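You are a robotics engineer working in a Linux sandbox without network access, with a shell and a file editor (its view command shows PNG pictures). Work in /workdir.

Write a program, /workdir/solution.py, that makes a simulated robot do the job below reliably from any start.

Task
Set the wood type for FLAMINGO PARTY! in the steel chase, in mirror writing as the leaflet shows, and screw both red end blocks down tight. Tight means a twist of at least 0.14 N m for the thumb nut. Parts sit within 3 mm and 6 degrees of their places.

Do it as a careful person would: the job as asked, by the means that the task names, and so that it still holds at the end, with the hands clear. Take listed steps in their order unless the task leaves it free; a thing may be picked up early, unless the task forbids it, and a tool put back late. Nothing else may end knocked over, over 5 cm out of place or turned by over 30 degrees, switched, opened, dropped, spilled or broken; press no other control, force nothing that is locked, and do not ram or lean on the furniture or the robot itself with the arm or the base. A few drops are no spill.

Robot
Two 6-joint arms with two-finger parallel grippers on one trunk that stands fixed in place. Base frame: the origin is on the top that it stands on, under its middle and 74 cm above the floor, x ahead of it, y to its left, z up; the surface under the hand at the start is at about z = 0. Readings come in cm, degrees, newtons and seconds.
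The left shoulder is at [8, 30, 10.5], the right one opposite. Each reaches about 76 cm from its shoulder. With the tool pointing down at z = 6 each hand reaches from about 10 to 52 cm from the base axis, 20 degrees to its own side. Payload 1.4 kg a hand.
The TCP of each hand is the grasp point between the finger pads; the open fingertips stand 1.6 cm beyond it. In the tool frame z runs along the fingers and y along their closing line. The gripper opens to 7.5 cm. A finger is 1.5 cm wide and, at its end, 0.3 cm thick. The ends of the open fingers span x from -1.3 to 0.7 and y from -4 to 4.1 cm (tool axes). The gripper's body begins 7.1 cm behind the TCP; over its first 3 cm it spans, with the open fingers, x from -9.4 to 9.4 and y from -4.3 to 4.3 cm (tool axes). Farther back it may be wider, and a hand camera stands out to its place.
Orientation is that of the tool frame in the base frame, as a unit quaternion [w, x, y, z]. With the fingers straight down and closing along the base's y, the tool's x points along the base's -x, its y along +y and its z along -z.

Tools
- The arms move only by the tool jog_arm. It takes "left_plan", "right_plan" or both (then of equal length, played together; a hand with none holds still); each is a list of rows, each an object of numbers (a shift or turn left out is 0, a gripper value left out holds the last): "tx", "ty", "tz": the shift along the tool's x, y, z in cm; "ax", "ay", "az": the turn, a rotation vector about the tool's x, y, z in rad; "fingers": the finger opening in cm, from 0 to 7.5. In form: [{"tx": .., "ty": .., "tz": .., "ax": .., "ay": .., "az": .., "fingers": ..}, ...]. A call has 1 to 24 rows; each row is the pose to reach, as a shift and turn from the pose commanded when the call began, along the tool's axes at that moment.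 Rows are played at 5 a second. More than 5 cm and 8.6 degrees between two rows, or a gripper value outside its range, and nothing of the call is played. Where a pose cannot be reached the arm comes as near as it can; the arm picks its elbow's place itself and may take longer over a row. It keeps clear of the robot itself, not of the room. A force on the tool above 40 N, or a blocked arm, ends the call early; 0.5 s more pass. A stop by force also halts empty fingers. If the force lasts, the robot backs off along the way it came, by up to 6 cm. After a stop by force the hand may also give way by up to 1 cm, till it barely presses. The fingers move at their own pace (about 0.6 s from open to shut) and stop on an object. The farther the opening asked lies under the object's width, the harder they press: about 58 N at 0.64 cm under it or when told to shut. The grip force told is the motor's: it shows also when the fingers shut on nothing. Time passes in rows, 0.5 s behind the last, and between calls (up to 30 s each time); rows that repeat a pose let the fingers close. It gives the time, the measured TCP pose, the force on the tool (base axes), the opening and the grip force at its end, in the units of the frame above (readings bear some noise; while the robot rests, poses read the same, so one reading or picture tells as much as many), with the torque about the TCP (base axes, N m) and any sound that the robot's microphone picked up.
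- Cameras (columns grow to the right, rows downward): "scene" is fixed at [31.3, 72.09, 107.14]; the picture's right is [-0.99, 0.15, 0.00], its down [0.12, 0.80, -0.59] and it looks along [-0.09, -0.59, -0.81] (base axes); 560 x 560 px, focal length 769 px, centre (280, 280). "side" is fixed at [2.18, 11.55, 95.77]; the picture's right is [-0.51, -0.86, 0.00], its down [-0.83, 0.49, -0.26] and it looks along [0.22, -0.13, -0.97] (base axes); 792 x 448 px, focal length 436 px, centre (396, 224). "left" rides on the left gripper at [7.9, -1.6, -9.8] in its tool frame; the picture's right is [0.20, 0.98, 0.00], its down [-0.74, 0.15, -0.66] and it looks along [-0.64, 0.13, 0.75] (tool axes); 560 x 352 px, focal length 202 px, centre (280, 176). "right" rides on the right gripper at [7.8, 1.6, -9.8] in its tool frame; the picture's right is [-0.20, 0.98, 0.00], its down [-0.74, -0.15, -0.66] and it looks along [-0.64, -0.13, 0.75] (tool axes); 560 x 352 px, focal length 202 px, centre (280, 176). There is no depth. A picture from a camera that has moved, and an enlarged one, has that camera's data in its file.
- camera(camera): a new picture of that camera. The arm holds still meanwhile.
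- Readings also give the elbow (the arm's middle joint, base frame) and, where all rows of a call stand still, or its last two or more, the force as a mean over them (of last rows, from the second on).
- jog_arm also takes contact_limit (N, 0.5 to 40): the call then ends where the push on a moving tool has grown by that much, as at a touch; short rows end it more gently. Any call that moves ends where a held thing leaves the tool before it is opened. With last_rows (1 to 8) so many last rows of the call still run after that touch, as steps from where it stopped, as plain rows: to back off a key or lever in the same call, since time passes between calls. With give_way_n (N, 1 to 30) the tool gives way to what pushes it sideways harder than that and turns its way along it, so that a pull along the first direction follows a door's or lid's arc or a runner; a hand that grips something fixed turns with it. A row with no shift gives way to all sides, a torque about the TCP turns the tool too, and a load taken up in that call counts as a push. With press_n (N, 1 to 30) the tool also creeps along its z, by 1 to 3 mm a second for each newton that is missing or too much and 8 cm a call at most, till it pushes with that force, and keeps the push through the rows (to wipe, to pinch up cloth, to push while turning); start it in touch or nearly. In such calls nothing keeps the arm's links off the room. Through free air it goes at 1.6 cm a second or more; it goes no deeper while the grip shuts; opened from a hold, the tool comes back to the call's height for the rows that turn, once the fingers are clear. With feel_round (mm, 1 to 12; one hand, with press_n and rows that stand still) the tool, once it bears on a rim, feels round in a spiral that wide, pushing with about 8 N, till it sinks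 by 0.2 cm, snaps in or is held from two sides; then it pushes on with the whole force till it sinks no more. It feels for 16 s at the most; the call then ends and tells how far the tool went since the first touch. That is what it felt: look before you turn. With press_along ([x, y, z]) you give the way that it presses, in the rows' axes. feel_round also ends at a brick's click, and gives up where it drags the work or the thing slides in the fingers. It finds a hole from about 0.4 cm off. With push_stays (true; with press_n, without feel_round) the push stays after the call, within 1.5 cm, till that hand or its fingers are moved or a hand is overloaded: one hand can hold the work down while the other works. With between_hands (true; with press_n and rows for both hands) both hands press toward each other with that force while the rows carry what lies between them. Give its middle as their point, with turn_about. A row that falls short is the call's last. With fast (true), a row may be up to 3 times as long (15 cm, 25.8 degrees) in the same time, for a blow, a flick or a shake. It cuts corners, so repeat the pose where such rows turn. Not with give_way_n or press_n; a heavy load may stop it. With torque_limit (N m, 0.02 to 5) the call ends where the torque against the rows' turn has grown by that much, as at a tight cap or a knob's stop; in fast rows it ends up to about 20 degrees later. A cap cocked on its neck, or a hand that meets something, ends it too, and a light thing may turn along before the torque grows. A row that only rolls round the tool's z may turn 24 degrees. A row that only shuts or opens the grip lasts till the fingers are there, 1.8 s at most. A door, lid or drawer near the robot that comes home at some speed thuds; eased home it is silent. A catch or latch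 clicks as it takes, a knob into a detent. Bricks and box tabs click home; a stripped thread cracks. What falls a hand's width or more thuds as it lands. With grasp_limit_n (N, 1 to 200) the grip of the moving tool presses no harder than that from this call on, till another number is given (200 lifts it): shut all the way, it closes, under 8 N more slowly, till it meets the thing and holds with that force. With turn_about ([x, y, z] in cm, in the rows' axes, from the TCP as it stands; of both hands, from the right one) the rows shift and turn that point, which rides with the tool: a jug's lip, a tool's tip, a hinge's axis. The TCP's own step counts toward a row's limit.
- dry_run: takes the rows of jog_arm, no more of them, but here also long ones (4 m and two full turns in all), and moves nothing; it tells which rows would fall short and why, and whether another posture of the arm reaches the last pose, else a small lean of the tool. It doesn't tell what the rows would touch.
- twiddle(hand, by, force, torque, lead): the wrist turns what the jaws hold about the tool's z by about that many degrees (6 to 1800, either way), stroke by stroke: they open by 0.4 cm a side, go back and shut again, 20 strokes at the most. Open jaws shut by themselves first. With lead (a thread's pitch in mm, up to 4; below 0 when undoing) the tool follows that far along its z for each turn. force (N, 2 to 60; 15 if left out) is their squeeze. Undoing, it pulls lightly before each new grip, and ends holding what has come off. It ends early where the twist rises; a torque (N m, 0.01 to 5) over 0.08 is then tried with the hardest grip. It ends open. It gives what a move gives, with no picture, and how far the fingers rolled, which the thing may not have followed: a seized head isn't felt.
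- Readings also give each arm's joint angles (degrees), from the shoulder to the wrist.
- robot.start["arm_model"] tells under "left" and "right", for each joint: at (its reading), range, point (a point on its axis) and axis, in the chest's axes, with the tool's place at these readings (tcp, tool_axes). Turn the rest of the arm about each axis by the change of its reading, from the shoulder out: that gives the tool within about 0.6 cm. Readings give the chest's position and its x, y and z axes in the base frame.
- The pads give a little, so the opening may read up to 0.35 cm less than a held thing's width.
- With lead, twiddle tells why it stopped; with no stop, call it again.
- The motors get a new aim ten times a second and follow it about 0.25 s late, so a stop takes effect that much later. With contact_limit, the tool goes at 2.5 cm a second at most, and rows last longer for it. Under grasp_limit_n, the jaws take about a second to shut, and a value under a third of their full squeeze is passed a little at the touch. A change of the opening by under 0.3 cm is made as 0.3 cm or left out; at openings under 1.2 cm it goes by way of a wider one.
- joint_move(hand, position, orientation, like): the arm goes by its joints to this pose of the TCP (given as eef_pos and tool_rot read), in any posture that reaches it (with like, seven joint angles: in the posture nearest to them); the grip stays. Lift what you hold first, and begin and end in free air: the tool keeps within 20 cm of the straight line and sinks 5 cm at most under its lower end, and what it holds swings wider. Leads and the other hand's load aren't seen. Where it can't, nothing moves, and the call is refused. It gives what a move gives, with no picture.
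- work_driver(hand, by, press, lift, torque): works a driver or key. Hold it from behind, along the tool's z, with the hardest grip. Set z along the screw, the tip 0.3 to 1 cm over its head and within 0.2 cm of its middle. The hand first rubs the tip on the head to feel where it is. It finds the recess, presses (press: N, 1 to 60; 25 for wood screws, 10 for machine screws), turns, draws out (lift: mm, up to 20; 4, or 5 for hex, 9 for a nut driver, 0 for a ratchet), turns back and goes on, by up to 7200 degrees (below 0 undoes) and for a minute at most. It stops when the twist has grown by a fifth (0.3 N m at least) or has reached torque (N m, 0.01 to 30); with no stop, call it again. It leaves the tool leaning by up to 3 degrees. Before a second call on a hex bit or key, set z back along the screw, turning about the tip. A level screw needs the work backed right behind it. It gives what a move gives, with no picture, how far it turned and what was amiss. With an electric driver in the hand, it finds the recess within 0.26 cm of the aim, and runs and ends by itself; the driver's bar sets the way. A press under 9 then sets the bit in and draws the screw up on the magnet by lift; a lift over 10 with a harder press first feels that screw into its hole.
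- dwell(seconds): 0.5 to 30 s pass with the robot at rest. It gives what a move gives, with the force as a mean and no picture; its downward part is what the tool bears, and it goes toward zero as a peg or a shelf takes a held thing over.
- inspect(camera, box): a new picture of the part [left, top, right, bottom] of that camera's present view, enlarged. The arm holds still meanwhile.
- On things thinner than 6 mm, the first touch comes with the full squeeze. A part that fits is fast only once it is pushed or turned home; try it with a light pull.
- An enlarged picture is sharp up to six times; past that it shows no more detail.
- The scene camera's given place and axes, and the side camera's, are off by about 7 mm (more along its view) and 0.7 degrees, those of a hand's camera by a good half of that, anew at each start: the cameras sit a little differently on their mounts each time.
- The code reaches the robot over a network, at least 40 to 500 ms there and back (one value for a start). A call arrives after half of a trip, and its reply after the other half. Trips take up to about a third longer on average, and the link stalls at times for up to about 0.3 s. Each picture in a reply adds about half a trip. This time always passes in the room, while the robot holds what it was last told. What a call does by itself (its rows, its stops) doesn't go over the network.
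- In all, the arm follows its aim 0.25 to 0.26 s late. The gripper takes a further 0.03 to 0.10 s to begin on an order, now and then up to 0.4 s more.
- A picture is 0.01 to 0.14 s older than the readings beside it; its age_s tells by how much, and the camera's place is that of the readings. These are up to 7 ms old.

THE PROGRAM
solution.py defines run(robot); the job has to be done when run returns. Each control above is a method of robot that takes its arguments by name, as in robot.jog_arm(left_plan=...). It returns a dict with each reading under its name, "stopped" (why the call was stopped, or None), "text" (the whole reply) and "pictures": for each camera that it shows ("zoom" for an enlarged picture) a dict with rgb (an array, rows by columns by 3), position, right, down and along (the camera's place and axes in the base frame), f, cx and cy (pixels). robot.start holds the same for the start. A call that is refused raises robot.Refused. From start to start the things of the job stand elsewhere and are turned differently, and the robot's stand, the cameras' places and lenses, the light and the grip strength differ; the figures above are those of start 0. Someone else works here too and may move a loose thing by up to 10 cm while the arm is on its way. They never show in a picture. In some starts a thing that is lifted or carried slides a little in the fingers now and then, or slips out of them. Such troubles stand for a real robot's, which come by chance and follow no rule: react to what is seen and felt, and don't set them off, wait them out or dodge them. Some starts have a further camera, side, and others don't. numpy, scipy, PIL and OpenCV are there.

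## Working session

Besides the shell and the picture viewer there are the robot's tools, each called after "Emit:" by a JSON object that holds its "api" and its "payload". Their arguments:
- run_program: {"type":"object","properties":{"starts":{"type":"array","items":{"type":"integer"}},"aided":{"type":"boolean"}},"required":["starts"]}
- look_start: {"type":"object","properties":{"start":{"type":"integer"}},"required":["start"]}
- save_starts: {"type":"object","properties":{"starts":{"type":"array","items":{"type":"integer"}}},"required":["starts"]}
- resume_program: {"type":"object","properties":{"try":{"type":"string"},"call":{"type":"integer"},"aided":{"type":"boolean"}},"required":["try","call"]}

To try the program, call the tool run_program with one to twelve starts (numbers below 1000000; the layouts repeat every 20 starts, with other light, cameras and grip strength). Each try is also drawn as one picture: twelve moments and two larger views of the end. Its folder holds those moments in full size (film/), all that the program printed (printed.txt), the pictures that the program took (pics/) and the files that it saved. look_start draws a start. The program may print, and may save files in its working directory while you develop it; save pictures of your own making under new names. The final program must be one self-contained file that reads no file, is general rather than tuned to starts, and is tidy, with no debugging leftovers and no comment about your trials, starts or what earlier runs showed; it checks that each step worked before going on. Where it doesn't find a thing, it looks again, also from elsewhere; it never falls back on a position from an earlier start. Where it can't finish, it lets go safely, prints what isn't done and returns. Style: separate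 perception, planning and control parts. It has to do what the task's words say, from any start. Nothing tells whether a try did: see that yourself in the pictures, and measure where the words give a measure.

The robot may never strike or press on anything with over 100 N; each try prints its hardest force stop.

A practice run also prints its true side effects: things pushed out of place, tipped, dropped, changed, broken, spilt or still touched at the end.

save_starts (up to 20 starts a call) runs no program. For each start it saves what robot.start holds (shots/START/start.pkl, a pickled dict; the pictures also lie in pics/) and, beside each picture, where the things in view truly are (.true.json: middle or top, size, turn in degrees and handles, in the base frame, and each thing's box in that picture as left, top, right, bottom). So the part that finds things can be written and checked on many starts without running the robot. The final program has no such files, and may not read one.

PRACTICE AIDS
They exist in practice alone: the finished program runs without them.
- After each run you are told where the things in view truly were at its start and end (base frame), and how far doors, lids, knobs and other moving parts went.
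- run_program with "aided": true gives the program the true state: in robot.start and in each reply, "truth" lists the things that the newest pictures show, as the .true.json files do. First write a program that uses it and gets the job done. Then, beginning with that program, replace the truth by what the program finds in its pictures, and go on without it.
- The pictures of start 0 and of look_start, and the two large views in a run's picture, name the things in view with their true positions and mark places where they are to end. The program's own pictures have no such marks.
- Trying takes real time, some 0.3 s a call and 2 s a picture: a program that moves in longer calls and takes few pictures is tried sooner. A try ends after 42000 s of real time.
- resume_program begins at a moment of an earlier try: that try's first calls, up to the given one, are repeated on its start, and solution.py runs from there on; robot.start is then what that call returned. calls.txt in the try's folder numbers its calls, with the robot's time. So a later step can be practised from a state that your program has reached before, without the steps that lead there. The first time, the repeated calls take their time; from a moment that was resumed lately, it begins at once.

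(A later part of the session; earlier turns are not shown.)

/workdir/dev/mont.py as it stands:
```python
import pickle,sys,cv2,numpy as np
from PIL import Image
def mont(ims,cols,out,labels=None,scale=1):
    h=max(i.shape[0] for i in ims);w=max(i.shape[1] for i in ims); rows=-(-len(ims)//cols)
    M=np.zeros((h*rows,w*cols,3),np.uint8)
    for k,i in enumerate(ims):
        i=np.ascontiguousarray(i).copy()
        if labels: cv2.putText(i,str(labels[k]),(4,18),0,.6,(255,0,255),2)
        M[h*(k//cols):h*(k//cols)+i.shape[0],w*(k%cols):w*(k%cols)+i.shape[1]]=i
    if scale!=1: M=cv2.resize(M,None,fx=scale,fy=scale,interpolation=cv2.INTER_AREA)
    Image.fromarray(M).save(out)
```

```bash
cd /workdir/dev; cat src/p3.py; cat src/p5.py
```

```text
# ======================================================================================
# Planning: grasps, stopovers and viewpoints
# ======================================================================================

CARRY_HEIGHT = 3.5      # underside of a carried part: above set type and studs
ENTRY_TILT = 8          # a block enters its row with one edge first
NUT_OPENING = 2.8
ENTRY_GAP = 0.55        # and this far from its neighbour
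HOLD_SLACK = 0.25       # how much worse than planned a hold may turn out
LEANS = (-40, 45)       # how far the fingers can be swung towards the hand's camera, and away from it
GRIP_Y = {END_BLOCK: (END_FRONT + END_STEP) / 2}    # other parts are taken by their middle
FINGERS_DOWN = frame(np.diag([-1.0, 1.0, -1.0]))
HAND_POINTS = np.array([(x, y, z) for outline, ys in (
    (((-9.4, -7.1), (-5, -7.1), (-0.5, -7.1)), np.linspace(-5, 5, 7)),                  # rail
    (((7.0, -10.4), (8.5, -8.9), (9.3, -9.7), (10.1, -10.5)), np.linspace(-3, 3, 5)),   # camera
    (((-13, -14), (-13, -20), (-8, -27)), (-3.5, 3.5)))                                 # wrist
    for x, z in outline for y in ys])


def seats_in_order():
    """Each part's kind and pose in the chase, in the order of the leaflet's steps."""
    steps = []
    for x, row in zip(ROW_X, ROWS):
        y = ROW_START
        for name in row:
            steps.append((TYPE[name], shift(x, y + TYPE[name].width / 2, CHASE_FLOOR)))
            y += TYPE[name].width
    steps += [(END_BLOCK, shift(x, STUD_Y, CHASE_FLOOR)) for x in ROW_X]
    return steps + [(NUT, shift(x, STUD_Y, CHASE_FLOOR + END_PLATE)) for x in ROW_X]


def finger_points(opening):
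    """Points on both fingers. A finger widens upwards on the side away from the camera."""
    return np.array([(x, sign * (opening / 2 + thickness), FINGER_REACH - up)
                     for up in np.r_[np.arange(0, 2.9, 0.2), np.arange(3.4, 8.7, 0.65)]
                     for x in np.linspace(-0.6 - up, 0.65, min(3 + round(2 * up), 8))
                     for thickness in (0, 0.3 + 0.3 * up) for sign in (-1, 1)])


SHUT_ON_TYPE = finger_points(TYPE_LENGTH)


def reaching(point, heading, lean=0.0):
    """The tool's pose with its fingertips at a point, swung away from its camera by lean."""
    return flat(*point, heading) @ FINGERS_DOWN @ turn(Y, -lean) @ shift(z=-FINGER_REACH)


def overhang(shape, hold):
    """How far the fingers stand out past a held block's leading face, where a neighbour would be."""
    fingers = apply(inv(hold), SHUT_ON_TYPE)
    return shape.low[1] - fingers[fingers[:, 2] < TYPE_BODY + 0.1, 1].min(initial=9)


def holds(part):
    """Ways to hold a part: its pose in the tool, and a cost."""
    return ((upright_holds(part.shape) if part.is_upright else [])
            + (fallen_holds(part) if tilt_of(part.pose) > 10 else []))


def upright_holds(shape):
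    if shape is NUT:
        return [(inv(reaching((0, 0, 0.35 + 0.009 * abs(lean)), heading, lean)), abs(lean) / 10)
                for heading in range(-180, 180, 20) for lean in (LEANS[0], -30, 0, 15, 30, 42)]
    found = []
    headings = (-90, 90) if shape is END_BLOCK else (-90, 90, 0, 180)
    for lean, heading in product((LEANS[0], -33, -25, -12, 0, 10, 20, 30, 40), headings):
        tips = np.array([0, GRIP_Y.get(shape, 0), (1.05 if shape is END_BLOCK else 1.2) + 0.005 * abs(lean)])
        if lean < -30:      # close to an arm's foot, only a skewed hold may be left; the pads square it
            found += [(inv(reaching(tips, heading + skewed, lean) @ shift(x=-0.3)), 4) for skewed in (-14, 14)]
        if heading % 180 == 0:
            found.append((inv(reaching(tips, heading, lean)), 2 + abs(lean) / 15))
            continue
        excess = overhang(shape, inv(reaching(tips, heading, lean))) + 0.15
        back = excess if 0 < excess < shape.width / 2 + 0.1 else 0
        found.append((inv(reaching(tips + Y * back, heading, lean)), abs(lean - (20 if heading < 0 else 5)) / 15))
    return found


def fallen_holds(part):
    """Holds across each axis that lies about level; the more one can right the part, the cheaper."""
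    shape, found = part.shape, []
    core = np.array([0, GRIP_Y.get(shape, 0), min(shape.prisms[0].top / 2 + 0.1, shape.middle[2])])
    for axis, sign in product(np.eye(3), (1, -1)):
        closing = sign * part.pose[:3, :3] @ axis
        if abs(closing[2]) > 0.6:
            continue
        down = way_down(closing)
        grip = frame(np.c_[np.cross(closing, down), closing, down],
                     apply(part.pose, np.where(axis, shape.middle, core)))
        for lean, depth in product((LEANS[0], -25, -12, 0, 15, 30, LEANS[1]), (0.3, 0.05, -0.2, -0.5)):
            hold = inv(grip @ shift(z=depth) @ turn(Y, -lean) @ shift(z=-FINGER_REACH)) @ part.pose
            left_over = max(tilt_of(levelled(hold)) - 15, 0)
            found.append((hold, 2 + left_over / 4 + abs(lean) / 40 - 3 * depth))
    return found


def way_down(closing):
    """The steepest way for fingers that close along this line to come down around a part."""
    return unit(closing * closing[2] - Z)


def span_of(shape, hold):
    """How wide a held part is between the pads."""
    return np.ptp(apply(hold, shape.corners)[:, 1])


def levelled(hold):
    """The attitude in which to set a held part down: upright if the hand can lean far enough."""
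    options = []
    for up in (*hold[:3, :3].T, *-hold[:3, :3].T):
        if abs(up[1]) < 0.7:
            wanted = np.degrees(np.arctan2(-up[0], -up[2]))
            lean = np.clip(wanted, *LEANS)
            options.append((abs(wanted - lean) - 22 * up @ hold[:3, 2], lean))
    attitude = frame((reaching((0, 0, 0), 0, min(options)[1]) @ hold)[:3, :3])
    return turn(Z, -yaw_of(attitude)) @ attitude


def squared(hold, shape):
    """A hold as it is once the pads have shut: the part centred and square between them."""
    if shape is NUT and abs(hold[1, 2]) < 0.7:
        aside = np.cross(Y, hold[:3, 2])
        level = frame(np.c_[unit(aside), Y, np.cross(unit(aside), Y)])
    else:
        closing = hold[:3, np.argmax(np.abs(hold[1, :3]))]
        level = exp6(np.r_[0, 0, 0, np.cross(closing * np.sign(closing[1]), Y)]) @ frame(hold[:3, :3])
    grip = apply(inv(hold), Z * 1.2)
    pose = frame(position=Z * 1.2) @ level @ shift(*-grip)
    return shift(y=-apply(pose, shape.middle)[1]) @ pose


def lifted(tool, shape, hold):
    """The tool's pose straight above this one, with a held part high enough to be carried."""
    return shift(z=CARRY_HEIGHT - apply(tool @ hold, shape.corners)[:, 2].min()) @ tool


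def room_clearance(points):
    """How far each point is from the leaflet's stand, the tray and the wall."""
    x, y, z = np.moveaxis(points, -1, 0)
    leaflet = np.maximum(0.82 * (WORK_AREA[1, 0] - x) + 0.57 * (z + MAT_THICKNESS), np.abs(y + 3.5) - 23)
    tray = np.maximum.reduce([WORK_AREA[1, 1] - y, z - 6, np.abs(x) - 15])
    return np.minimum.reduce([leaflet, tray, y + 57.5])


def part_clearance(points, parts):
    """The least distance from these points to those parts, each taken as a few boxes."""
    least = 9.0
    for part in parts:
        if np.linalg.norm(part.centre[:2] - points[0, :2]) < 16:
            local = apply(inv(part.pose), points)
            for prism in part.shape.prisms:
                beyond = np.maximum(prism.corners.min((0, 1)) - local, local - prism.corners.max((0, 1)))
                least = min(least, (np.linalg.norm(beyond.clip(0), axis=1) + beyond.max(1).clip(None, 0)).min())
    return least


@dataclass
class Grasp:
    side: str
    hold: np.ndarray        # the part's pose in the tool
    hover: np.ndarray       # the tool's poses: at carrying height,
    above: np.ndarray       # with the fingertips just over the part,
    tool: np.ndarray        # and around it
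    opening: float
    cost: float
    direct: bool            # whether the part can go into its seat like this


class Planner:
    """Chooses hands and poses from what is known of the bench. It moves nothing."""

    def __init__(self, bench, models):
        self.bench, self.models = bench, models

    def feasible(self, side, tools):
        """For each tool pose, whether that arm gets there clear of its limits and the room."""
        tools = np.asarray(tools)
        poses = tools.reshape(-1, 4, 4)
        hand = np.einsum('nij,pj->npi', poses[:, :3, :3], HAND_POINTS) + poses[:, None, :3, 3]
        clear = (room_clearance(hand).min(1) > 0.5) & (hand[..., 2].min(1) > 0.6)
        return (clear & (self.models[side].joints_for(poses)[1] > 2.5)).reshape(tools.shape[:-2])

    def seats(self, shape, seat):
        """The poses in the world that count as this seat."""
        return [self.bench.chase @ seat @ turn(Z, yaw) for yaw in (range(-180, 180, 20) if shape is NUT else [0])]

    def suits(self, shape, hold, slack=0.0):
        """Whether a part held like this can go into its seat without the fingers in the way."""
        tool = inv(hold)
        if shape is NUT:
            return tilt_of(tool @ FINGERS_DOWN) < 32 + 20 * slack
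        lowest = apply(tool, SHUT_ON_TYPE)[:, 2].min()
        return (abs(tool[0, 1]) > 0.99 and apply(tool, HAND_POINTS)[:, 2].min() > 3.5 - slack
                and overhang(shape, hold) < 0.1 + slack
                and CHASE_TOP - CHASE_FLOOR - 0.05 < lowest < shape.high[2] - 0.45 + slack / 2)

    def goals(self, side, shape, all_holds, seat, slack=0.0):
        """For each hold, the poses of the part at which that hand could seat it."""
        found, seats = [[] for _ in all_holds], self.seats(shape, seat)
        trials = [(i, goal) for i, hold in enumerate(all_holds) if self.suits(shape, hold, slack) for goal in seats]
        ways = []
        for i, goal in trials:
            tool = goal @ inv(all_holds[i])
            tilt = turn(self.bench.chase[:3, 1], -ENTRY_TILT * (shape.body == 'wood'), goal[:3, 3])
            ways.append([lifted(tool, shape, all_holds[i]), shift(z=1.2) @ tilt @ tool, tool])
        for (i, goal), works in zip(trials, self.feasible(side, ways).all(1) if ways else []):
            if works:
                found[i].append(goal)
        return found

    def goal(self, side, shape, hold, seat):
        """The best pose at which that hand can seat a held part, or None."""
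        return min(self.goals(side, shape, [hold], seat, HOLD_SLACK)[0], default=None,
                   key=lambda goal: self.awkwardness(side, goal @ inv(hold)))

    def hand_room(self, tool, opening, part=None):
        """How far the hand stays from everything but that part. Its body needs more room."""
        others = [other for other in self.bench.parts() if other is not part]
        least = 9.0
        for points, margin in ((finger_points(opening), 0), (HAND_POINTS, 0.4)):
            points = apply(tool, points)
            above_floor = (points[:, 2] - self.bench.floor(points)).min() - margin - 0.1
            least = min(least, part_clearance(points, others) - margin, room_clearance(points).min(),
                        9 if above_floor > 0 else above_floor)
        return least

    def way_in(self, side, part, hold):
        """The tool's three poses on the way to a grasp. Near its own foot, an arm comes in aslant."""
        tool = part.pose @ inv(hold)
        down = way_down(tool[:3, 1])
        depth = apply(tool, Z * FINGER_REACH) @ down - (apply(part.pose, part.shape.corners) @ down).min()
        above = shift(*-down * (depth + 0.6)) @ tool
        away = tool[:2, 3] - self.models[side].foot
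        outwards = shift(*unit(away) * np.clip(15 - np.linalg.norm(away), 0, 3))
        hover = outwards @ lifted(above, part.shape, hold)
        hover[2, 3] = max(hover[2, 3], above[2, 3] + 1)
        return hover, above, tool

    def grasps(self, part, seat, busy_side=None):
        """All feasible grasps of a loose part, the best first."""
        shape, found = part.shape, []
        options = holds(part)
        for side in SIDES:
            ways = [self.way_in(side, part, hold) for hold, _ in options]
            chosen = np.flatnonzero(self.feasible(side, [way[::2] for way in ways]).all(1))
            all_goals = self.goals(side, shape, [options[i][0] for i in chosen], seat)
            for i, goals in zip(chosen, all_goals):
                (hold, cost), tool = options[i], ways[i][-1]
                span = span_of(shape, hold)
                room, opening = max((min(self.hand_room(tool, span + 2 * gap, part), gap), span + 2 * gap)
                                    for gap in (0.25, 0.45, 0.7))
                if room < 0.05:
                    continue
                cost += 12 * max(0.45 - room, 0) + 0.5 * (side != busy_side) + self.awkwardness(side, tool)
                cost += min((angle_between(goal, part.pose) / 180 for goal in goals), default=5.5)
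                found.append(Grasp(side, hold, *ways[i], opening, cost, bool(goals)))
        return sorted(found, key=lambda grasp: grasp.cost)

    def awkwardness(self, side, tool):
        """A cost for a long reach, for a hand close to its own arm, and for a camera on the far side."""
        foot = self.models[side].foot
        away = tool[:2, 3] - foot
        reach = np.linalg.norm(away)
        nearest = np.linalg.norm(apply(tool, HAND_POINTS)[:, :2] - foot, axis=1).min()
        return (reach / 40 + max(reach - 44, 0) / 2 + 1.5 * max(9.5 - nearest, 0)
                + 0.4 * (1 + unit(away) @ unit(tool[:2, 0])))

    def stopovers(self, side, shape, hold, seat, start):
        """Poses on the mat where that hand can leave a held part for a better grasp, best first."""
        target = apply(self.bench.chase, seat[:3, 3])
        places = []
        for x in np.arange(-12, 11, 2.0):
            for y in np.arange(-30, 31, 2.0):
                point = np.array([x, y, 1.0])
                room = min(part_clearance(point[None], self.bench.loose), self.bench.beside_chase(point)) - shape.radius
                if room > 0.8:
                    way = np.linalg.norm(point[:2] - start[:2]) + 1.5 * np.linalg.norm(point - target)
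                    places.append((way + 8 * max(2.2 - room, 0), x, y))
        ranked = sorted((cost + abs(yaw) / 10, x, y, yaw) for cost, x, y in places for yaw in range(-180, 180, 30))
        attitude = levelled(hold)
        resting = attitude @ shift(*-shape.middle)
        resting = shift(z=-apply(resting, shape.corners)[:, 2].min()) @ resting
        poses = [flat(x, y, 0, yaw) @ resting for _, x, y, yaw in ranked]
        tools = [pose @ inv(hold) for pose in poses]
        works = self.feasible(side, [(tool, lifted(tool, shape, hold)) for tool in tools]).all(1)
        poses = [pose for pose, ok in zip(poses, works) if ok]
        likely = poses[:20] + poses[20::max(1, len(poses) // 40)] if tilt_of(attitude) < 45 else []
        for candidates in (likely, poses):
            for pose in candidates:
                if self.hand_room(pose @ inv(hold), span_of(shape, hold) + 1.4) > 0.3 and (candidates is poses or any(
                        grasp.direct for grasp in self.grasps(self.bench.fallen(shape, pose), seat)[:1])):
                    yield pose

    def stroke(self, tips, busy_side):
        """The hand that best turns a nut with its fingertips there, and its first and last heading."""
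        options = []
        for side, model in self.models.items():
            away = tips[:2] - model.foot
            headings = np.degrees(np.arctan2(away[1], away[0])) + np.arange(-100, 101, 5)
            tools = np.array([reaching(tips, heading) for heading in headings])
            works = self.feasible(side, [(tool, shift(z=1.5) @ tool) for tool in tools]).all(1)
            ends = [(heading, min(self.hand_room(tool, NUT_OPENING), 0.4))
                    for heading, tool in zip(headings[works], tools[works])]
            cost = np.linalg.norm(away) + 15 * (side != busy_side)
            options += [(first - last + 400 * room + 100 * last_room - cost, side, first, last)
                        for first, room in ends for last, last_room in ends if 30 <= first - last <= 170]
        return max(options)[1:] if options else None

    def parking(self, side):
        """A pose beyond the mat's end, out of the other arm's way."""
        x, y = self.models[side].foot
        sign = 1 if side == 'left' else -1
        aside = sign * np.clip(39 - sign * y, 0, 20)
        return reaching((x + np.sqrt(24 ** 2 - aside ** 2), y + aside, 9.5), np.degrees(np.arcsin(aside / 24)))

    def viewpoints(self, side, point):
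        """Tool poses from which that hand's camera sees a point of the bench, the best first."""
        away = point[:2] - self.models[side].foot
        bearing = np.degrees(np.arctan2(away[1], away[0]))
        poses = [flat(*point[:2], 0, bearing + swing)
                 @ reaching(((height + 1.6) * -np.tan(np.radians(lean + 15)) + 3.2, 0, height), 0, lean)
                 for swing in (0, -50, 50, -100, 100) for lean in (0, 15, 30, -15) for height in (10, 7)]
        return [pose for pose, ok in zip(poses, self.feasible(side, poses)) if ok]


# ======================================================================================
# Looking around
# ======================================================================================

class Scout:
    """Takes the cameras where they are needed and keeps the bench's model up to date."""
    FIRST_SIGHTS = {'left': ((-8, 25), (3, 22), (2, 6)), 'right': ((-9, -27), (3, -22), (0, -5))}
    MORE_SIGHTS = [(x, y) for y in (0, -14, 14, -28, 28, -42) for x in (-6, 10, -20)]

    def __init__(self, arms, eyes, planner, bench):
        self.arms, self.eyes, self.planner, self.bench = arms, eyes, planner, bench
        self.chase_lost = True
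        self.chase_seen = False     # in the last view

    def get_bearings(self):
        """Lets each hand learn where it is, over its half of the mat, and finds the chase."""
        for side in SIDES:
            self.eyes.take_in(side, self.eyes.robot.start['pictures'][side])
        for side in SIDES:
            fingertips_seen = 0
            for sight in self.FIRST_SIGHTS[side]:
                if self.look_at(np.array(sight), [side]) and fingertips_seen < 2:
                    fingertips_seen += self.eyes.check_fingertips(self.arms.hands[side])
        if self.chase_lost:
            self.look_for_chase()

    def look_for_chase(self):
        self.chase_lost = True
        if not self.search(lambda: not self.chase_lost, [(0, 0)]):
            raise GiveUp("the chase can't be found")

    def look_at(self, point, sides=SIDES):
        """Takes a hand's camera over a point and notes what it sees. False if none gets there."""
        options = [(rank + 3 * self.planner.awkwardness(side, pose) + (side != self.arms.busy_side), side, pose)
                   for side in sides for rank, pose in enumerate(self.planner.viewpoints(side, point)[:4])]
        for _, side, pose in sorted(options, key=lambda option: option[0]):
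            hand = self.arms.use(side)
            if hand.can_reach(pose):
                hand.rise()
                hand.travel(pose, fingers=None if hand.is_shut else 7.5)
                self.survey(side, near=point)
                return True
        return False

    def look(self, camera):
        """A new view, which also tells where the chase stands now."""
        view, bench = self.eyes.look(camera), self.bench
        pose = None
        if camera in SIDES and view.located:
            pose = find_chase(view) if self.chase_lost else fit_chase(view, bench.chase)
        self.chase_seen = pose is not None
        if self.chase_seen:
            bench.chase, self.chase_lost = pose, False
        return view

    def survey(self, camera, near=None, but=None):
        """Looks through a camera and brings the list of loose parts up to date.

        Doubtful parts near the given point are made out anew.
        """
        view, bench = self.look(camera), self.bench

        def plain(point):
            return view.shows(point, 1.5) and view.scale(point) > 4.5 and view.elevation(point) > 33

        for part in bench.loose:
            if part is not but and plain(part.centre) and view.located:
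                close = near is not None and np.linalg.norm(part.centre[:2] - near[:2]) < 9
                if camera in SIDES and is_gone(view, part) or close and bench.is_doubtful(part):
                    bench.forget(part)
        for colour, shapes in SHAPES_BY_COLOUR.items():
            for point in spots(view, colour, bench.parts())[:10]:
                if plain(point) and all(np.linalg.norm(part.centre[:2] - point[:2]) > 1.2 for part in bench.loose):
                    closeup = self.eyes.closeup(point, shapes[0].radius + 0.6, 32)
                    part = recognise(closeup, bench, colour, point)
                    if part.quality > 0.45 and is_new(closeup, part, bench.fixed()):
                        bench.note(part)

    def search(self, found, hints=()):
        """Looks from more and more places, first at the hinted ones, till found() holds."""
        fixed_cameras = [camera for camera in self.eyes.robot.start['pictures'] if camera not in SIDES]
        for sight in [*hints, *fixed_cameras, *self.MORE_SIGHTS]:
            if found():
                break
            if isinstance(sight, str):
                self.arms.park()
                self.survey(sight)
            else:
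                self.look_at(np.array(sight))
        return found()

    def find(self, shape, last_seen):
        """Makes sure that a loose part of that kind is known."""
        bench, visited = self.bench, []

        def found():
            while not bench.of_kind(shape):
                unclear = [part for part in bench.loose if part.shape.body == shape.body and bench.is_doubtful(part)
                           and all(np.linalg.norm(part.centre - place) > 2 for place in visited)]
                if not unclear:
                    return False
                visited.append(min(unclear, key=lambda part: abs(part.shape.width - shape.width)).centre)
                self.look_at(visited[-1])
            return True

        if last_seen is not None and not bench.of_kind(shape):
            self.look_at(last_seen)
        if not self.search(found):
            raise GiveUp(f"the {shape.name} can't be found")
```

```bash
cd /workdir/dev; cat src/p4.py; cat harness.py e7.py e0.py
```

```text
# ======================================================================================
# Control: one arm, and its camera
# ======================================================================================

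class Interrupted(Exception):
    """A step didn't go as planned; looking again and starting it anew may help."""


class GiveUp(Exception):
    """The job can't be taken any further."""


class Hand:
    """Moves one arm to poses in the world, and makes up for the friction in its joints."""
    FRICTION_LAG = np.array([0.18, 0.56, 0.38, 0.24, 0.22, 0.25])  # degrees
    STIFFNESS = np.array([1.4, 1.4, 1.4, 0.175, 0.175, 0.175])     # N m a degree
    ROLL_FRICTION = 0.04    # N m

    def __init__(self, robot, side, base):
        self.robot, self.side = robot, side
        self.kinematics = Kinematics(robot.start, side)
        self.model = Calibration(self.kinematics, told_pose(robot.start['pictures'][side]), base)
        self.read(robot.start)
        self.aim = self.joints          # the posture last commanded
        self.bias = np.zeros(6)         # what the aim has to lead by, besides friction
        self.aim_known = True
        self.parked = self.is_shut = False

    def read(self, reply):
        w, x, y, z = reply[f'{self.side}_tool_rot']
        told = frame(Rotation.from_quat([x, y, z, w]).as_matrix(), reply[f'{self.side}_eef_pos'])
        coarse = np.array(reply[f'{self.side}_joint angles'], float)[Kinematics.JOINTS]
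        self.joints = self.kinematics.inverse(told[None], coarse)[0][0]
        self.width = reply[f'{self.side}_width']
        self.force = np.array(reply[f'{self.side}_wrist_force'])

    @property
    def pose(self):
        return self.model.tool(self.joints)

    def rows(self, aims, fingers=None):
        steps = [log6(inv(self.kinematics.tool(self.aim)) @ pose)
                 for pose in self.kinematics.tool(np.asarray(aims))]
        for before, step in zip(steps, steps[1:]):
            if np.linalg.norm(step[3:] - before[3:]) > np.pi:     # past half a turn, keep on the same way round
                step[3:] -= 2 * np.pi * unit(step[3:])
        grip = {} if fingers is None else {'fingers': float(np.clip(fingers, 0, 7.5))}
        return [dict(zip(('tx', 'ty', 'tz', 'ax', 'ay', 'az'), map(float, step)), **grip) for step in steps]

    def call(self, aims, fingers=None, **options):
        """One call of the robot. Gives its reply, with 'stopped' set also where it ended far short."""
        self.parked = False
        try:
            reply = self.robot.jog_arm(**{f'{self.side}_plan': self.rows(aims, fingers)}, **options)
        except self.robot.Refused as refusal:
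            raise Interrupted(f'a move of the {self.side} arm was refused: {refusal}') from refusal
        self.is_shut = self.is_shut if fingers is None else fingers == 0
        self.read(reply)
        self.aim, stopped = aims[-1], reply['stopped']
        if any('out of reach' in key for key in reply):
            self.aim_known = False
            if np.abs(self.aim - self.bias - self.joints).max() > 2:
                stopped = stopped or 'out of reach'
        if 'is now the measured one' in (stopped or ''):
            self.aim, self.aim_known = self.joints, True
        elif stopped:       # the robot has moved its aim by itself
            self.aim, self.aim_known = self.joints + self.bias, False
        return {**reply, 'stopped': stopped}

    def regain_aim(self):
        """In free air: names the present posture outright, so that the aim is known again."""
        pose = self.kinematics.tool(self.joints)
        x, y, z, w = Rotation.from_matrix(pose[:3, :3]).as_quat().tolist()
        try:
            reply = self.robot.joint_move(hand=self.side, position=pose[:3, 3].tolist(), orientation=[w, x, y, z],
                                          like=np.insert(self.joints, 2, 0).tolist())
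        except self.robot.Refused:
            return
        self.aim, self.aim_known, self.bias = self.joints, True, np.zeros(6)
        self.read(reply)

    def strain(self, posture, force):
        """How far the joints' aims must lie beyond a posture to push with that force there."""
        tool, twists = self.kinematics.forward(posture)
        force = force @ self.model.base[:3, :3]
        wrench = np.r_[force, np.cross(apply(tool, Z * FINGER_REACH), force)]
        return wrench @ twists / 100 / self.STIFFNESS

    def lead_through(self, postures, strains=0.0):
        """Aims for these postures, in which each joint leads by its friction, a row apart."""
        aims, before = [], self.joints
        last, lead = self.aim, np.clip(self.aim - self.bias - self.joints, -self.FRICTION_LAG, self.FRICTION_LAG)
        for posture, strain in zip(postures, np.broadcast_to(strains, np.shape(postures))):
            moving = np.abs(posture - before) > 0.06
            lead = np.where(moving, self.FRICTION_LAG * np.sign(posture - before), lead)
            before = np.where(moving, posture, before)
            aim = np.clip(posture + lead + strain + self.bias, *(self.kinematics.limits + (0.5, -0.5)).T)
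            a, b = self.kinematics.tool(np.array([last, aim]))
            parts = int(np.ceil(max(distance(a, b) / 4.8, angle_between(a, b) / 8.3, 0.1)))
            aims += list(np.linspace(last, aim, parts + 1)[1:])
            last = aim
        return aims

    def play(self, postures, fingers=None, strains=0.0):
        aims = self.lead_through(postures, strains)
        for first in range(0, len(aims), 24):
            reply = self.call(aims[first:first + 24], fingers)
            if reply['stopped']:
                raise Interrupted(f"the {self.side} arm was stopped: {reply['stopped']}")

    def postures(self, legs):
        """Joint angles along straight legs, each given as its end pose and its number of rows."""
        poses, start = [], self.pose
        for end, count in legs:
            step = log6(inv(start) @ end)
            poses += [start @ exp6(step * share) for share in np.arange(1, count + 1) / count]
            start = end
        postures, room = self.model.joints_for(poses, self.joints)
        if room.min() < -3:
            raise Interrupted(f'the {self.side} arm would meet its limits')
        return postures

    def glide(self, *legs, fingers=None):
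        self.play(self.postures(legs), fingers)

    def push(self, *legs):
        """Slides along what the hand touches. Each leg also names the force at its end."""
        postures = self.postures([(end, count) for end, count, _ in legs])
        forces = [np.zeros(3)]
        for _, count, force in legs:
            forces += list(np.linspace(forces[-1], force, count + 1)[1:])
        self.play(postures, strains=[self.strain(*row) for row in zip(postures, forces[1:])])

    def learn_bias(self):
        """In free air: what the joints trail by beyond their friction will be made up for."""
        lag = self.aim - self.bias - self.joints
        excess = lag - np.clip(lag, -self.FRICTION_LAG, self.FRICTION_LAG)
        self.bias = np.clip(self.bias + 0.5 * excess, -0.8, 0.8)

    def settle(self, goal, tolerance, tries=3):
        """Corrects the aim in free air till the TCP is that near a pose."""
        for _ in range(tries):
            if not is_near(self.pose, goal, tolerance, 1.2):
                self.learn_bias()
                self.glide((goal, 2))

    def descend(self, above, goal):
        """Brings the open fingers down around something. False if they land on top of it."""
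        self.settle(above, 0.2)
        self.glide((goal, 3))
        if self.pose[2, 3] > goal[2, 3] + 0.55:
            return False
        self.settle(goal, 0.16)
        return distance(self.pose, goal) < 0.5

    def travel(self, goal, fingers=None):
        """Swings over to a pose, nowhere lower than on the straight way."""
        if not self.aim_known:
            self.regain_aim()
        (end,), (room,) = self.model.joints_for([goal])
        if room < 0:
            raise Interrupted(f"the {self.side} arm can't get there")
        count = int(max(distance(self.pose, goal) / 3.8, np.abs(end - self.joints).max() / 7.5)) + 1
        shares = np.r_[np.arange(1, count) / count, 1 - 0.35 / count, 1 - 0.08 / count, 1]
        postures = self.joints + np.outer(shares, end - self.joints)
        poses = self.model.tool(postures)
        poses[:, 2, 3] = np.maximum(poses[:, 2, 3], self.pose[2, 3] + shares * (goal[2, 3] - self.pose[2, 3]))
        raised, room = self.model.joints_for(poses)
        usable = (room > 0) & (np.abs(raised - postures).max(1) < 30)
        self.play(np.where(usable[:, None], raised, postures), fingers)
        self.learn_bias()

    def rise(self, height=6.4):
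        """Takes the TCP straight up to that height, or as near to it as the arm allows."""
        pose = self.pose
        lifts = np.arange(0.5, height - pose[2, 3] + 0.25, 0.5)
        if len(lifts):
            room = self.model.joints_for([shift(z=lift) @ pose for lift in lifts], self.joints)[1]
            lift = lifts[room > 0].max(initial=0)
            self.glide((shift(z=min(lift, 0.8)) @ pose, 1), (shift(z=lift) @ pose, 1 + int(lift / 2)))

    def can_reach(self, *poses, margin=0.5):
        """Asks the robot, which knows its own body, whether the arm can take these poses."""
        inwards = shift(*margin * unit(self.model.foot - poses[-1][:2, 3]))
        postures, room = self.model.joints_for([inwards @ pose for pose in poses])
        if room.min() < 0:
            return False
        way = np.linspace(self.joints, postures[0], 7)[1:-1]
        try:
            reply = self.robot.dry_run(**{f'{self.side}_plan': self.rows([*way, *postures])})
        except self.robot.Refused:
            return False
        short = next((value for key, value in reply.items() if 'fall short' in key), '')
        return all(int(row) <= len(way) for row in re.findall(r'\d+', short.split('(')[0]))

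    def relax(self):
        """Takes the push off whatever the hand touches."""
        self.call([self.joints + self.bias])

    def grip(self, opening):
        self.call([self.aim, self.aim], opening)

    def has(self, span):
        """Whether the fingers are shut on something that wide."""
        return -0.45 < self.width - span < 0.2

    def twist(self, degrees, torque):
        """Turns what the fingers hold clockwise. True if that torque was met."""
        start = self.pose
        angles = np.linspace(0, -degrees, 2 + int(abs(degrees) / 7.8))[1:]
        postures = self.postures([(turn(Z, angle, start[:3, 3]) @ start, 1) for angle in angles])
        reply = self.call(self.lead_through(postures)[:24], torque_limit=torque)
        slipping_at = reply[f'{self.side}_torque'][2] - self.ROLL_FRICTION
        return 'torque' in (reply['stopped'] or '') or slipping_at > torque


class Arms:
    """Both hands, of which only one at a time is out over the bench."""

    def __init__(self, hands, planner):
        self.hands, self.planner = hands, planner
        self.busy_side = None

    def use(self, side):
        self.park(but=side)
        return self.hands[side]

    def park(self, but=None):
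        self.busy_side = but
        for side, hand in self.hands.items():
            if side != but and not hand.parked:
                hand.rise()
                hand.travel(self.planner.parking(side))
                hand.parked = True


class Eyes:
    """Takes pictures and works out where they were taken from."""

    def __init__(self, robot, hands, base):
        self.robot, self.hands, self.base = robot, hands, base
        self.gains = {}
        self.camera = self.wide = None
        self.closeups = []

    def look(self, camera):
        """A new wide view. A hand's view also teaches that hand where it truly is."""
        picture = self.robot.camera(camera=camera)['pictures'][camera]
        return self.take_in(camera, picture)

    def take_in(self, camera, picture):
        told = told_pose(picture)
        if camera in self.hands:
            hand = self.hands[camera]
            hand.joints = hand.kinematics.inverse([told @ inv(hand.model.rough_mount)], hand.joints)[0][0]
            pose, covariance = hand.model.expect(hand.joints)
        else:
            pose, covariance = self.base @ told, np.diag(spread(1.5, 1.0) ** 2)
        view = View(picture, pose)
        gain = colour_gain(view)
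        view.gain = self.gains[camera] = self.gains.get(camera, 1.0) if gain is None else gain
        locator = CameraLocator(view, covariance)
        view.located = locator.locate()
        if view.located and camera in self.hands:
            view.located = hand.model.saw_camera_at(hand.joints, view.pose, locator.information)
            view.pose = hand.model.camera(hand.joints)[0]
        self.camera, self.wide, self.closeups = camera, view, []
        return view

    def closeup(self, point, radius, pixels_per_cm):
        """An enlarged view of a point in the last wide view; one taken before may do."""
        for view in self.closeups:
            if view.shows(point, radius) and view.scale(point) > 0.7 * pixels_per_cm:
                return view
        wide = self.wide
        zoom = np.clip(min(pixels_per_cm, wide.size[1] / 2.2 / radius) / wide.scale(point), 1, 6)
        extent = np.ceil(wide.size / zoom)
        corner = np.round(wide.project(point) - extent / 2).clip(0, wide.size - extent)
        box = [int(value) for value in (*corner, *(corner + extent))]
        picture = self.robot.inspect(camera=self.camera, box=box)['pictures']['zoom']
        self.closeups.append(View(picture, wide.pose, wide.gain))
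        return self.closeups[-1]

    def check_fingertips(self, hand):
        """Finds the hand's camera on its mount, by where the last wide view has the fingertips."""
        x, beyond_pad, z = FINGERTIP_CORNER
        seen = 0
        for sign in (-1, 1):
            corner = np.array([x, sign * (hand.width / 2 + beyond_pad), z])
            view = self.closeup(apply(hand.pose, corner), 2.2, 70)
            pixel = find_fingertip(view, view.project(apply(hand.pose, corner)))
            seen += pixel is not None and hand.model.saw_fingertip(view, corner, pixel)
        return seen == 2




# ---------------------------------------------------------------- development harness
import pickle as _pk, time as _tm, traceback as _tb, types as _ty
np.set_printoptions(precision=2,suppress=True,linewidth=250)
_out=None; _R=None
def _fmt(v):
    if isinstance(v,Part): return f'<{v.shape.name}{"" if v.certain else "?"} q{v.quality:.2f} {_fmt(v.pose)}>'
    if isinstance(v,Shape): return v.name
    if isinstance(v,Grasp): return f'G({v.side} c{v.cost:.1f} d{v.direct:d} o{v.opening:.1f} {_fmt(v.tool)})'
    if isinstance(v,Hand): return v.side
    if isinstance(v,View): return f'V{int(v.located)}'
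    if isinstance(v,np.ndarray) and v.shape==(4,4):
        P=v if v[2,2]>0 else v@FINGERS_DOWN
        return '[%.2f %.2f %.2f y%.1f t%.1f]'%(*v[:3,3],yaw_of(P),tilt_of(P))
    if isinstance(v,(tuple,list)): return '('+' '.join(_fmt(x) for x in v[:6])+')'
    if isinstance(v,float): return f'{v:.2f}'
    if callable(v) or isinstance(v,(Bench,Job,Eyes,Planner,Scout)): return ''
    return str(v)
def LOG(*a):
    if _out: print(f'#{_R.n} t{_R.t:.0f}',*[_fmt(x) for x in a],file=_out,flush=True)
class _Logged:
    def __init__(s,robot):
        s._r=robot; s.start=robot.start; s.Refused=robot.Refused; s.n=0; s.t=0; s.truth=None
        s.f=open('calls.pkl','wb'); _pk.dump(dict(robot.start),s.f)
    def __getattr__(s,name):
        def f(**kw):
            try: r=getattr(s._r,name)(**kw)
            except s.Refused as e:
                _pk.dump((name,kw,str(e)),s.f); s.f.flush(); LOG('REFUSED',name,str(e)[:200]); raise
            s.n+=1; s.t=r.get('t',s.t); s.truth=r.get('truth',s.truth); d=dict(r)
            d['pictures']={k:{**p,'rgb':cv2.imencode('.png',np.ascontiguousarray(p['rgb']),[cv2.IMWRITE_PNG_COMPRESSION,1])[1]} for k,p in r.get('pictures',{}).items()}
            _pk.dump((name,kw,d),s.f); s.f.flush()
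            if r.get('stopped') or any('of reach' in k or 'short' in k for k in r) or name=='twiddle' or 'feel_round' in kw or 'torque_limit' in kw or 'sound' in r['text']: LOG('  !',name,r.get('stopped'),{k:v for k,v in r.items() if not k.startswith(('left_','right_','chest','text','pictures','truth','stopped')) and k!='t' and 'allow' not in k},*([r['left_torque'],r['right_torque']] if 'torque_limit' in kw else []))
            return r
        return f
def _trace(owner,name,args=True,post=None):
    fn=owner[name] if isinstance(owner,dict) else getattr(owner,name,None)
    if fn is None: return
    def w(*a,**k):
        try: r=fn(*a,**k)
        except (Interrupted,GiveUp) as e:
            if not getattr(e,'told',0): e.told=1; LOG(name,'RAISED',repr(e))
            raise
        if post: post(r,*a,**k)
        else: LOG(name,*(a if args else ()),'->',r)
        return r
    if isinstance(owner,dict): owner[name]=w
    else: setattr(owner,name,w)
def _moved(r,h,*legs,**k):
    g=legs[-1][0]; LOG('   glide',h,g,'err',h.pose[:3,3]-g[:3,3],np.degrees(log6(h.pose@inv(g))[3:]).round(1),'F',h.force,'w',h.width)
def _cases():
    f=open('cases.pkl','wb'); G=globals(); of=View.__init__
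    def tagged(v,*a):
        of(v,*a); v.n=_R.n
    View.__init__=tagged
    def pack(x):
        if isinstance(x,Shape): return ('shape',x.name)
        if isinstance(x,Part): return ('part',x.shape.name,x.pose,x.quality,x.certain)
        if isinstance(x,Bench): return ('bench',x.chase,[pack(p) for p in x.loose],[(s.name,p) for s,p in x.seated])
        return x
    def hook(n):
        fn=G[n]
        def w(v,*a,**k):
            A=[pack(x) for x in a]; r=fn(v,*a,**k); _pk.dump((n,v.n,v.pose,v.gain,A,pack(r)),f); f.flush(); return r
        G[n]=w
    for n in ('recognise','identify','fit_held','fit_seated','find_fingertip','fit_chase'): hook(n)
def _install():
    G=globals(); _cases()
    for n in ('recognise','recognise_fallen','identify','fit_held','fit_seated'): _trace(G,n,False)
    _trace(G,'find_chase',False); _trace(G,'fit_chase',False); _trace(G,'find_fingertip',False)
    _trace(Hand,'glide',post=_moved); _trace(Hand,'travel',post=lambda r,h,g,**k:_moved(r,h,(g,1)))
    _trace(Hand,'push',post=lambda r,h,*l:_moved(r,h,*l))
    _trace(Hand,'twist',post=lambda r,h,d,t:LOG('   twist',h,d,r,h.width,h.pose))
    _trace(Hand,'grip',post=lambda r,h,o,*n:LOG('   grip',h,o,'w',h.width,h.pose))
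    _trace(Eyes,'take_in',post=lambda r,e,c,p:LOG('  look',c,r,*([e.hands[c].pose] if c in e.hands else [])))
    _trace(Eyes,'check_fingertips',post=lambda r,e,h:LOG('fingertips',r,h.model.state[20:23],np.degrees(h.model.state[23:])))
    for n in ('choose_grasp','fetch','put_aside','install','bring_to_seat','slide_in','thread_on','onto_stud','check_seat','recover','withdraw')+TRACE: _trace(Job,n)
    for n in ('look_at','find'): _trace(Scout,n)
    for n in ('fetch','bring_to_seat'): _checkpointed(n)
TRACE=()
_SH={s.name:s for v in SHAPES_BY_COLOUR.values() for s in v}
def _plain(o): return {k:v for k,v in o.__dict__.items() if isinstance(v,(np.ndarray,np.generic,float,int,bool,str,type(None)))}
def _checkpointed(name):
    fn=getattr(Job,name)
    def w(j,*a):
        b=j.bench; l=j.load
        d=dict(hands={s:(_plain(h),_plain(h.model)) for s,h in j.arms.hands.items()},job=_plain(j),scout=_plain(j.scout),arms=_plain(j.arms),gains=j.eyes.gains,chase=b.chase,
          loose=[(p.shape.name,_plain(p)) for p in b.loose],seated=[(s.name,p) for s,p in b.seated],load=l and (l.hand.side,l.shape.name,l.hold),args=[x.name if isinstance(x,Shape) else x for x in a],name=name)
        with open('ckpt.pkl','ab') as f: _pk.dump((_R.n,d),f)
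        LOG('CKPT',name,*a[:1]); return fn(j,*a)
    setattr(Job,name,w)
def resumed(robot,run,n):
    import os
    folder=f'/workdir/runs/{run}/'
    with open(folder+'calls.pkl','rb') as f: robot.start=_pk.load(f)
    robot.f.seek(0); robot.f.truncate(); _pk.dump(robot.start,robot.f)
    with open(folder+'ckpt.pkl','rb') as f:
        while True:
            k,d=_pk.load(f)
            if k==n: break
    j=Job(robot); b=j.bench
    for s,(h,m) in d['hands'].items(): j.arms.hands[s].__dict__.update(h); j.arms.hands[s].model.__dict__.update(m)
    j.__dict__.update(d['job']); j.scout.__dict__.update(d.get('scout',{'chase_lost':False})); j.arms.__dict__.update(d['arms']); j.eyes.gains=d['gains']; b.chase=d['chase']
    b.loose=[Part(_SH[n],**{k:v for k,v in p.items()}) for n,p in d['loose']]; b.seated=[(_SH[n],p) for n,p in d['seated']]
    l=d['load']; j.load=l and Load(j.arms.hands[l[0]],_SH[l[1]],l[2])
    return j,d['args'][-1]
_run0=run
def main(robot): return _run0(robot)
def run(robot):
    global _out,_R
    _out=open('trace.txt','w'); _R=_Logged(robot); _install(); t=_tm.process_time()
    try: main(_R)
    except Exception: s=_tb.format_exc(); LOG(s); print(s.strip().split('\n')[-1][:200])
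    print('calls',_R.n,'t',_R.t,'cpu',round(_tm.process_time()-t))
def with_drops(chance,seed):
    rng=np.random.default_rng(seed); carry=Job.carry_over; dropped={}
    def carry_over(j,pose):
        load=j.load; hand=load.hand; key=len(j.bench.seated); goal=load.above(pose)
        if dropped.get(key,0)<1 and distance(hand.pose,goal)>5 and rng.random()<chance:
            dropped[key]=dropped.get(key,0)+1
            end=hand.model.joints_for([goal])[0][0]; share=rng.uniform(0.35,1.0); more=min(share+5/distance(hand.pose,goal),1)
            a,b=(hand.model.tool(hand.joints+s*(end-hand.joints)) for s in (share,more)); a[2,3]=b[2,3]=goal[2,3]
            hand.travel(a); LOG('DROP',load.shape,load.pose); hand.glide((b,2),fingers=load.span+1.2)
            raise Interrupted('dropped')
        return carry(j,pose)
    Job.carry_over=carry_over
def main(robot):
    with_drops(0.55,int(abs(robot.start['left_eef_pos'][0])*100)); _run0(robot)
```

```bash
cd /workdir/dev; grep -n -E "DROP|RAISED|install" ../runs/024_start9/trace.txt | cut -c1-200; echo; grep -n -E "DROP|RAISED|install" ../runs/024_start12/trace.txt | cut -c1-200
```

```text
98:#63 t74 install  F [2.70 -8.62 0.42 y0.0 t0.0] -> None
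114:#74 t88 DROP L [-1.91 -11.93 3.46 y-0.1 t0.1]
116:#75 t89 bring_to_seat RAISED Interrupted('dropped')
153:#101 t122 install  L [2.70 -7.03 0.42 y0.0 t0.0] -> None
170:#113 t144 DROP A [1.64 1.43 3.52 y-0.1 t0.6]
172:#114 t146 bring_to_seat RAISED Interrupted('dropped')
222:#151 t197 bring_to_seat RAISED Interrupted("the A doesn't go into its place as it is held")
266:#185 t243 install  A [2.70 -5.23 0.42 y0.0 t0.0] -> None
282:#196 t257 DROP M [-0.96 -9.79 3.36 y0.0 t0.2]
284:#197 t259 bring_to_seat RAISED Interrupted('dropped')
312:#213 t291 bring_to_seat RAISED Interrupted("the M doesn't go into its place as it is held")
336:#229 t312 fetch RAISED Interrupted('the M needs another grasp')
348:#234 t328 fetch RAISED Interrupted('the M needs another grasp')
362:#240 t338 fetch RAISED Interrupted('the M needs another grasp')
380:#249 t365 bring_to_seat RAISED Interrupted("the M doesn't go into its place as it is held")
401:#264 t385 fetch RAISED Interrupted('the M needs another grasp')
419:#274 t412 bring_to_seat RAISED Interrupted("the M doesn't go into its place as it is held")
440:#289 t432 fetch RAISED Interrupted('the M needs another grasp')
454:#296 t448 fetch RAISED Interrupted('the M needs another grasp')
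467:#303 t466 fetch RAISED Interrupted('the M needs another grasp')
481:#309 t476 fetch RAISED Interrupted('the M needs another grasp')
500:#320 t507 bring_to_seat RAISED Interrupted("the M doesn't go into its place as it is held")
521:#334 t528 fetch RAISED Interrupted('the M needs another grasp')
540:#345 t556 bring_to_seat RAISED Interrupted("the M doesn't go into its place as it is held")
582:#377 t602 install  M [2.70 -3.20 0.42 y0.0 t0.0] -> None
598:#388 t623 DROP I [1.11 5.57 3.27 y0.0 t0.5]
600:#389 t624 bring_to_seat RAISED Interrupted('dropped')
621:#399 t645 fetch RAISED Interrupted('the I needs another grasp')
635:#405 t658 fetch RAISED Interrupted('the I needs another grasp')
646:#409 t672 fetch RAISED Interrupted('the I needs another grasp')
668:#425 t710 install RAISED Interrupted('the end block is in the way')
703:#449 t752 install RAISED Interrupted('the balloon is in the way')
731:#468 t782 bring_to_seat RAISED Interrupted("the I doesn't go into its place as it is held")
761:#489 t813 bring_to_seat RAISED Interrupted("the I doesn't go into its place as it is held")
784:#504 t828 fetch RAISED Interrupted('the I needs another grasp')
804:#515 t856 bring_to_seat RAISED Interrupted("the I doesn't go into its place as it is held")
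808:#517 t858 put_aside RAISED GiveUp('there is no place to put the I down')
811:#518 t861 put_aside RAISED GiveUp('there is no place to put the I down')

86:#58 t51 DROP F [-6.22 -17.07 3.40 y-0.3 t0.4]
88:#59 t52 bring_to_seat RAISED Interrupted('dropped')
114:#77 t70 bring_to_seat RAISED Interrupted("the F doesn't go into its place as it is held")
208:#148 t165 bring_to_seat RAISED Interrupted("the F doesn't go into its place as it is held")
294:#212 t256 bring_to_seat RAISED Interrupted("the F doesn't go into its place as it is held")
328:#239 t288 travel RAISED Interrupted('the right arm was stopped: stopped in row 1 (right hand): the held thing left the tool; the commanded pose is now the measured one')
350:#251 t306 fetch RAISED Interrupted("the fingers didn't get round the F")
364:#258 t319 fetch RAISED Interrupted("the fingers didn't get round the F")
403:#285 t351 install  F [2.70 -8.62 0.42 y0.0 t0.0] -> None
419:#296 t362 DROP L [-2.07 -9.74 3.35 y-0.1 t0.7]
421:#297 t363 bring_to_seat RAISED Interrupted('dropped')
440:#308 t378 fetch RAISED Interrupted('the L needs another grasp')
445:#309 t384 choose_grasp RAISED Interrupted('no hand can take the L')
472:#323 t404 fetch RAISED Interrupted('the L needs another grasp')
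486:#330 t419 fetch RAISED Interrupted("the L isn't where it was")
498:#337 t435 fetch RAISED Interrupted('the L needs another grasp')
503:#338 t445 choose_grasp RAISED Interrupted('no hand can take the L')
521:#348 t461 fetch RAISED Interrupted('the L needs another grasp')
526:#349 t471 choose_grasp RAISED Interrupted('no hand can take the L')
547:#361 t495 fetch RAISED Interrupted("the fingers didn't get round the L")
560:#368 t503 fetch RAISED Interrupted("the L isn't where it was")
581:#380 t530 fetch RAISED Interrupted('the L needs another grasp')
586:#381 t541 choose_grasp RAISED Interrupted('no hand can take the L')
605:#391 t563 fetch RAISED Interrupted("the fingers didn't get round the L")
617:#398 t572 fetch RAISED Interrupted('the L needs another grasp')
629:#404 t582 fetch RAISED Interrupted('the L needs another grasp')
654:#417 t608 bring_to_seat RAISED Interrupted("the L doesn't go into its place as it is held")
684:#439 t646 bring_to_seat RAISED Interrupted("the L doesn't go into its place as it is held")
731:#478 t701 install  L [2.70 -7.03 0.42 y0.0 t0.0] -> None
748:#490 t715 DROP A [4.01 8.92 3.43 y-0.3 t0.4]
750:#491 t716 bring_to_seat RAISED Interrupted('dropped')
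835:#553 t801 bring_to_seat RAISED Interrupted("the A doesn't go into its place as it is held")
874:#583 t838 install  A [2.70 -5.23 0.42 y0.0 t0.0] -> None
925:#621 t888 DROP M [-0.94 -1.54 3.10 y-18.8 t0.6]
927:#622 t889 bring_to_seat RAISED Interrupted('dropped')
941:#629 t901 fetch RAISED Interrupted('the M needs another grasp')
952:#633 t913 fetch RAISED Interrupted('the M needs another grasp')
968:#641 t938 install RAISED Interrupted('the A is in the way')
1006:#668 t976 bring_to_seat RAISED Interrupted("the M doesn't go into its place as it is held")
1066:#716 t1038 install  M [2.70 -3.20 0.42 y0.0 t0.0] -> None
1083:#728 t1057 DROP I [2.13 1.37 3.14 y16.7 t1.5]
1085:#729 t1058 bring_to_seat RAISED Interrupted('dropped')
1102:#742 t1074 fetch RAISED Interrupted('the I needs another grasp')
1121:#754 t1091 bring_to_seat RAISED Interrupted("the I doesn't go into its place as it is held")
1177:#797 t1141 check_seat RAISED Interrupted("the I isn't in its place")
1290:#876 t1263 fetch RAISED Interrupted('the G was taken for the I')
1401:#957 t1384 find RAISED GiveUp("the I can't be found")
```

```bash
cd /workdir/dev; cat lib.py; cat summ.py; ls ../runs/024_start9 ../runs/024_start9/film
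```

```text
import glob,os,pickle,time,json,sys
_d=os.path.dirname(os.path.abspath(__file__))
for _f in sorted(glob.glob(_d+'/src/p*.py')): exec(compile(open(_f).read(),_f,'exec'))
from mont import mont
np.set_printoptions(precision=2,suppress=True,linewidth=200)
def overlay(v,parts,chase=None):
    im=np.clip(v.rgb,0,255).astype(np.uint8).copy()
    for p in parts:
        d=v.draw(p.shape,p.pose); e=(cv2.dilate(d,np.ones((2,2)))!=cv2.erode(d,np.ones((2,2)))); im[e]=(0,255,255)
    if chase is not None:
        for u in v.project(apply(chase,CHASE_POINTS)).clip(-9e3,9e3): cv2.circle(im,(int(u[0]+.5),int(u[1]+.5)),1,(255,0,255),-1)
    return im
def show(p): return f'{p.shape.name} q{p.quality:.2f} e{p.evidence:.1f} {p.pose[:3,3]} yaw {yaw_of(p.pose):.1f} tilt {tilt_of(p.pose):.1f}'
SH={s.name:s for v in SHAPES_BY_COLOUR.values() for s in v}
def stream(path):
    out=[]
    with open(path,'rb') as f:
        while True:
            try: out.append(pickle.load(f))
            except EOFError: return out
def rundir(r): return r if '/' in r else f'/workdir/runs/{r}'
class Run:
    def __init__(s,r):
        L=stream(rundir(r)+'/calls.pkl'); s.start=L[0]; s.calls=[None]+[c for c in L[1:] if not isinstance(c[2],str)]; s.name=r
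        try: s.cases=stream(rundir(r)+'/cases.pkl')
        except FileNotFoundError: s.cases=[]
    def pic(s,n):
        p=dict(list(s.calls[n][2]['pictures'].values())[0]); p['rgb']=cv2.imdecode(p['rgb'],1); return p
    def unpack(s,x):
        if isinstance(x,tuple) and x and isinstance(x[0],str):
            if x[0]=='shape': return SH[x[1]]
            if x[0]=='part': return Part(SH[x[1]],x[2],x[3],0,*x[4:])
            if x[0]=='bench': return Bench(x[1],[s.unpack(p) for p in x[2]],[(SH[n],p) for n,p in x[3]])
        return x
    def get(s,*names):
        for name,n,pose,gain,A,r in s.cases:
            if name in names and n: yield name,n,View(s.pic(n),pose,gain),[s.unpack(a) for a in A],s.unpack(r)

def crop(v,parts,point,r=2.6,size=240):
    im=overlay(v,parts); z=size/2/r/v.scale(point); o=size/2-z*v.project(point)
    return cv2.warpAffine(im,np.c_[z*np.eye(2),o],(size,size),flags=cv2.INTER_LINEAR)

class _Dummy:
    class Refused(Exception): pass
def offline(run,n):
    """Job as it was at a checkpoint, without a robot."""
    r=_Dummy(); folder=rundir(run)+'/'
    with open(folder+'calls.pkl','rb') as f: r.start=pickle.load(f)
    d=[d for k,d in stream(folder+'ckpt.pkl') if k<=n][-1]
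    j=Job(r); b=j.bench
    for s,(h,m) in d['hands'].items(): j.arms.hands[s].__dict__.update(h); j.arms.hands[s].model.__dict__.update(m)
    j.__dict__.update(d['job']); j.arms.__dict__.update(d['arms']); b.chase=d['chase']
    b.loose=[Part(SH[n],**p) for n,p in d['loose']]; b.seated=[(SH[n],p) for n,p in d['seated']]
    l=d['load']; j.load=l and Load(j.arms.hands[l[0]],SH[l[1]],l[2])
    return j,d['args'][-1]
def pf(v):
    P=v if v[2,2]>0 else v@FINGERS_DOWN
    return '[%.2f %.2f %.2f y%.1f t%.1f]'%(*v[:3,3],yaw_of(P),tilt_of(P))
# short summary of a run's trace: troubles
import sys,re,glob
for pat in sys.argv[1:]:
  for d in sorted(glob.glob(f'/workdir/runs/{pat}*')):
    L=open(d+'/trace.txt').read().split('\n'); out=[]; taps=0; prev=''
    for l in L:
        n=l.split(' ')[0]
        if 'RAISED' in l or 'REFUSED' in l: out.append(n+' '+re.sub(r'.*(RAISED|REFUSED) ','',l)[:100].replace('Interrupted','').replace('the ',''))
        elif 'Error' in l or 'DROP' in l: out.append(l[:100])
        elif 'put_aside' in l: out.append(n+' aside')
        elif ' slide_in' in l and 'False' in l: out.append(n+' slide-fail')
        elif ' thread_on' in l and 'False' in l: out.append(n+' thread-fail')
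        elif ' onto_stud' in l: out.append(f'taps{taps-1}'+('' if 'True' in l else '-fail')); taps=0
        elif 'CKPT bring' in l: taps=0
        elif 'fit_held' in l: taps+=1
        elif 'recognise_fallen' in l: out.append('f')
        elif ' look_at' in l and int(n[1:])>50: out.append('@')
        elif re.match(r'#\d+ t\d+   ! ',l) and 'dry_run' not in l and 'torque' not in l and 'None {}' not in l: out.append(n+' '+l.split('!')[1][:100])
        elif ' install ' in l: out.append('['+l.split()[3][:2]+']')
    print(d.split('/')[-1],' '.join(out).replace('] [',','),'\n')
../runs/024_start9:
calls.pkl
calls.txt
cases.pkl
ckpt.pkl
film
film.png
pics
printed.txt
solution.py
trace.txt

../runs/024_start9/film:
00_0s.png
01_37s.png
02_74s.png
03_97s.png
04_137s.png
05_191s.png
06_272s.png
07_383s.png
08_544s.png
09_641s.png
10_756s.png
11_876s.png
```

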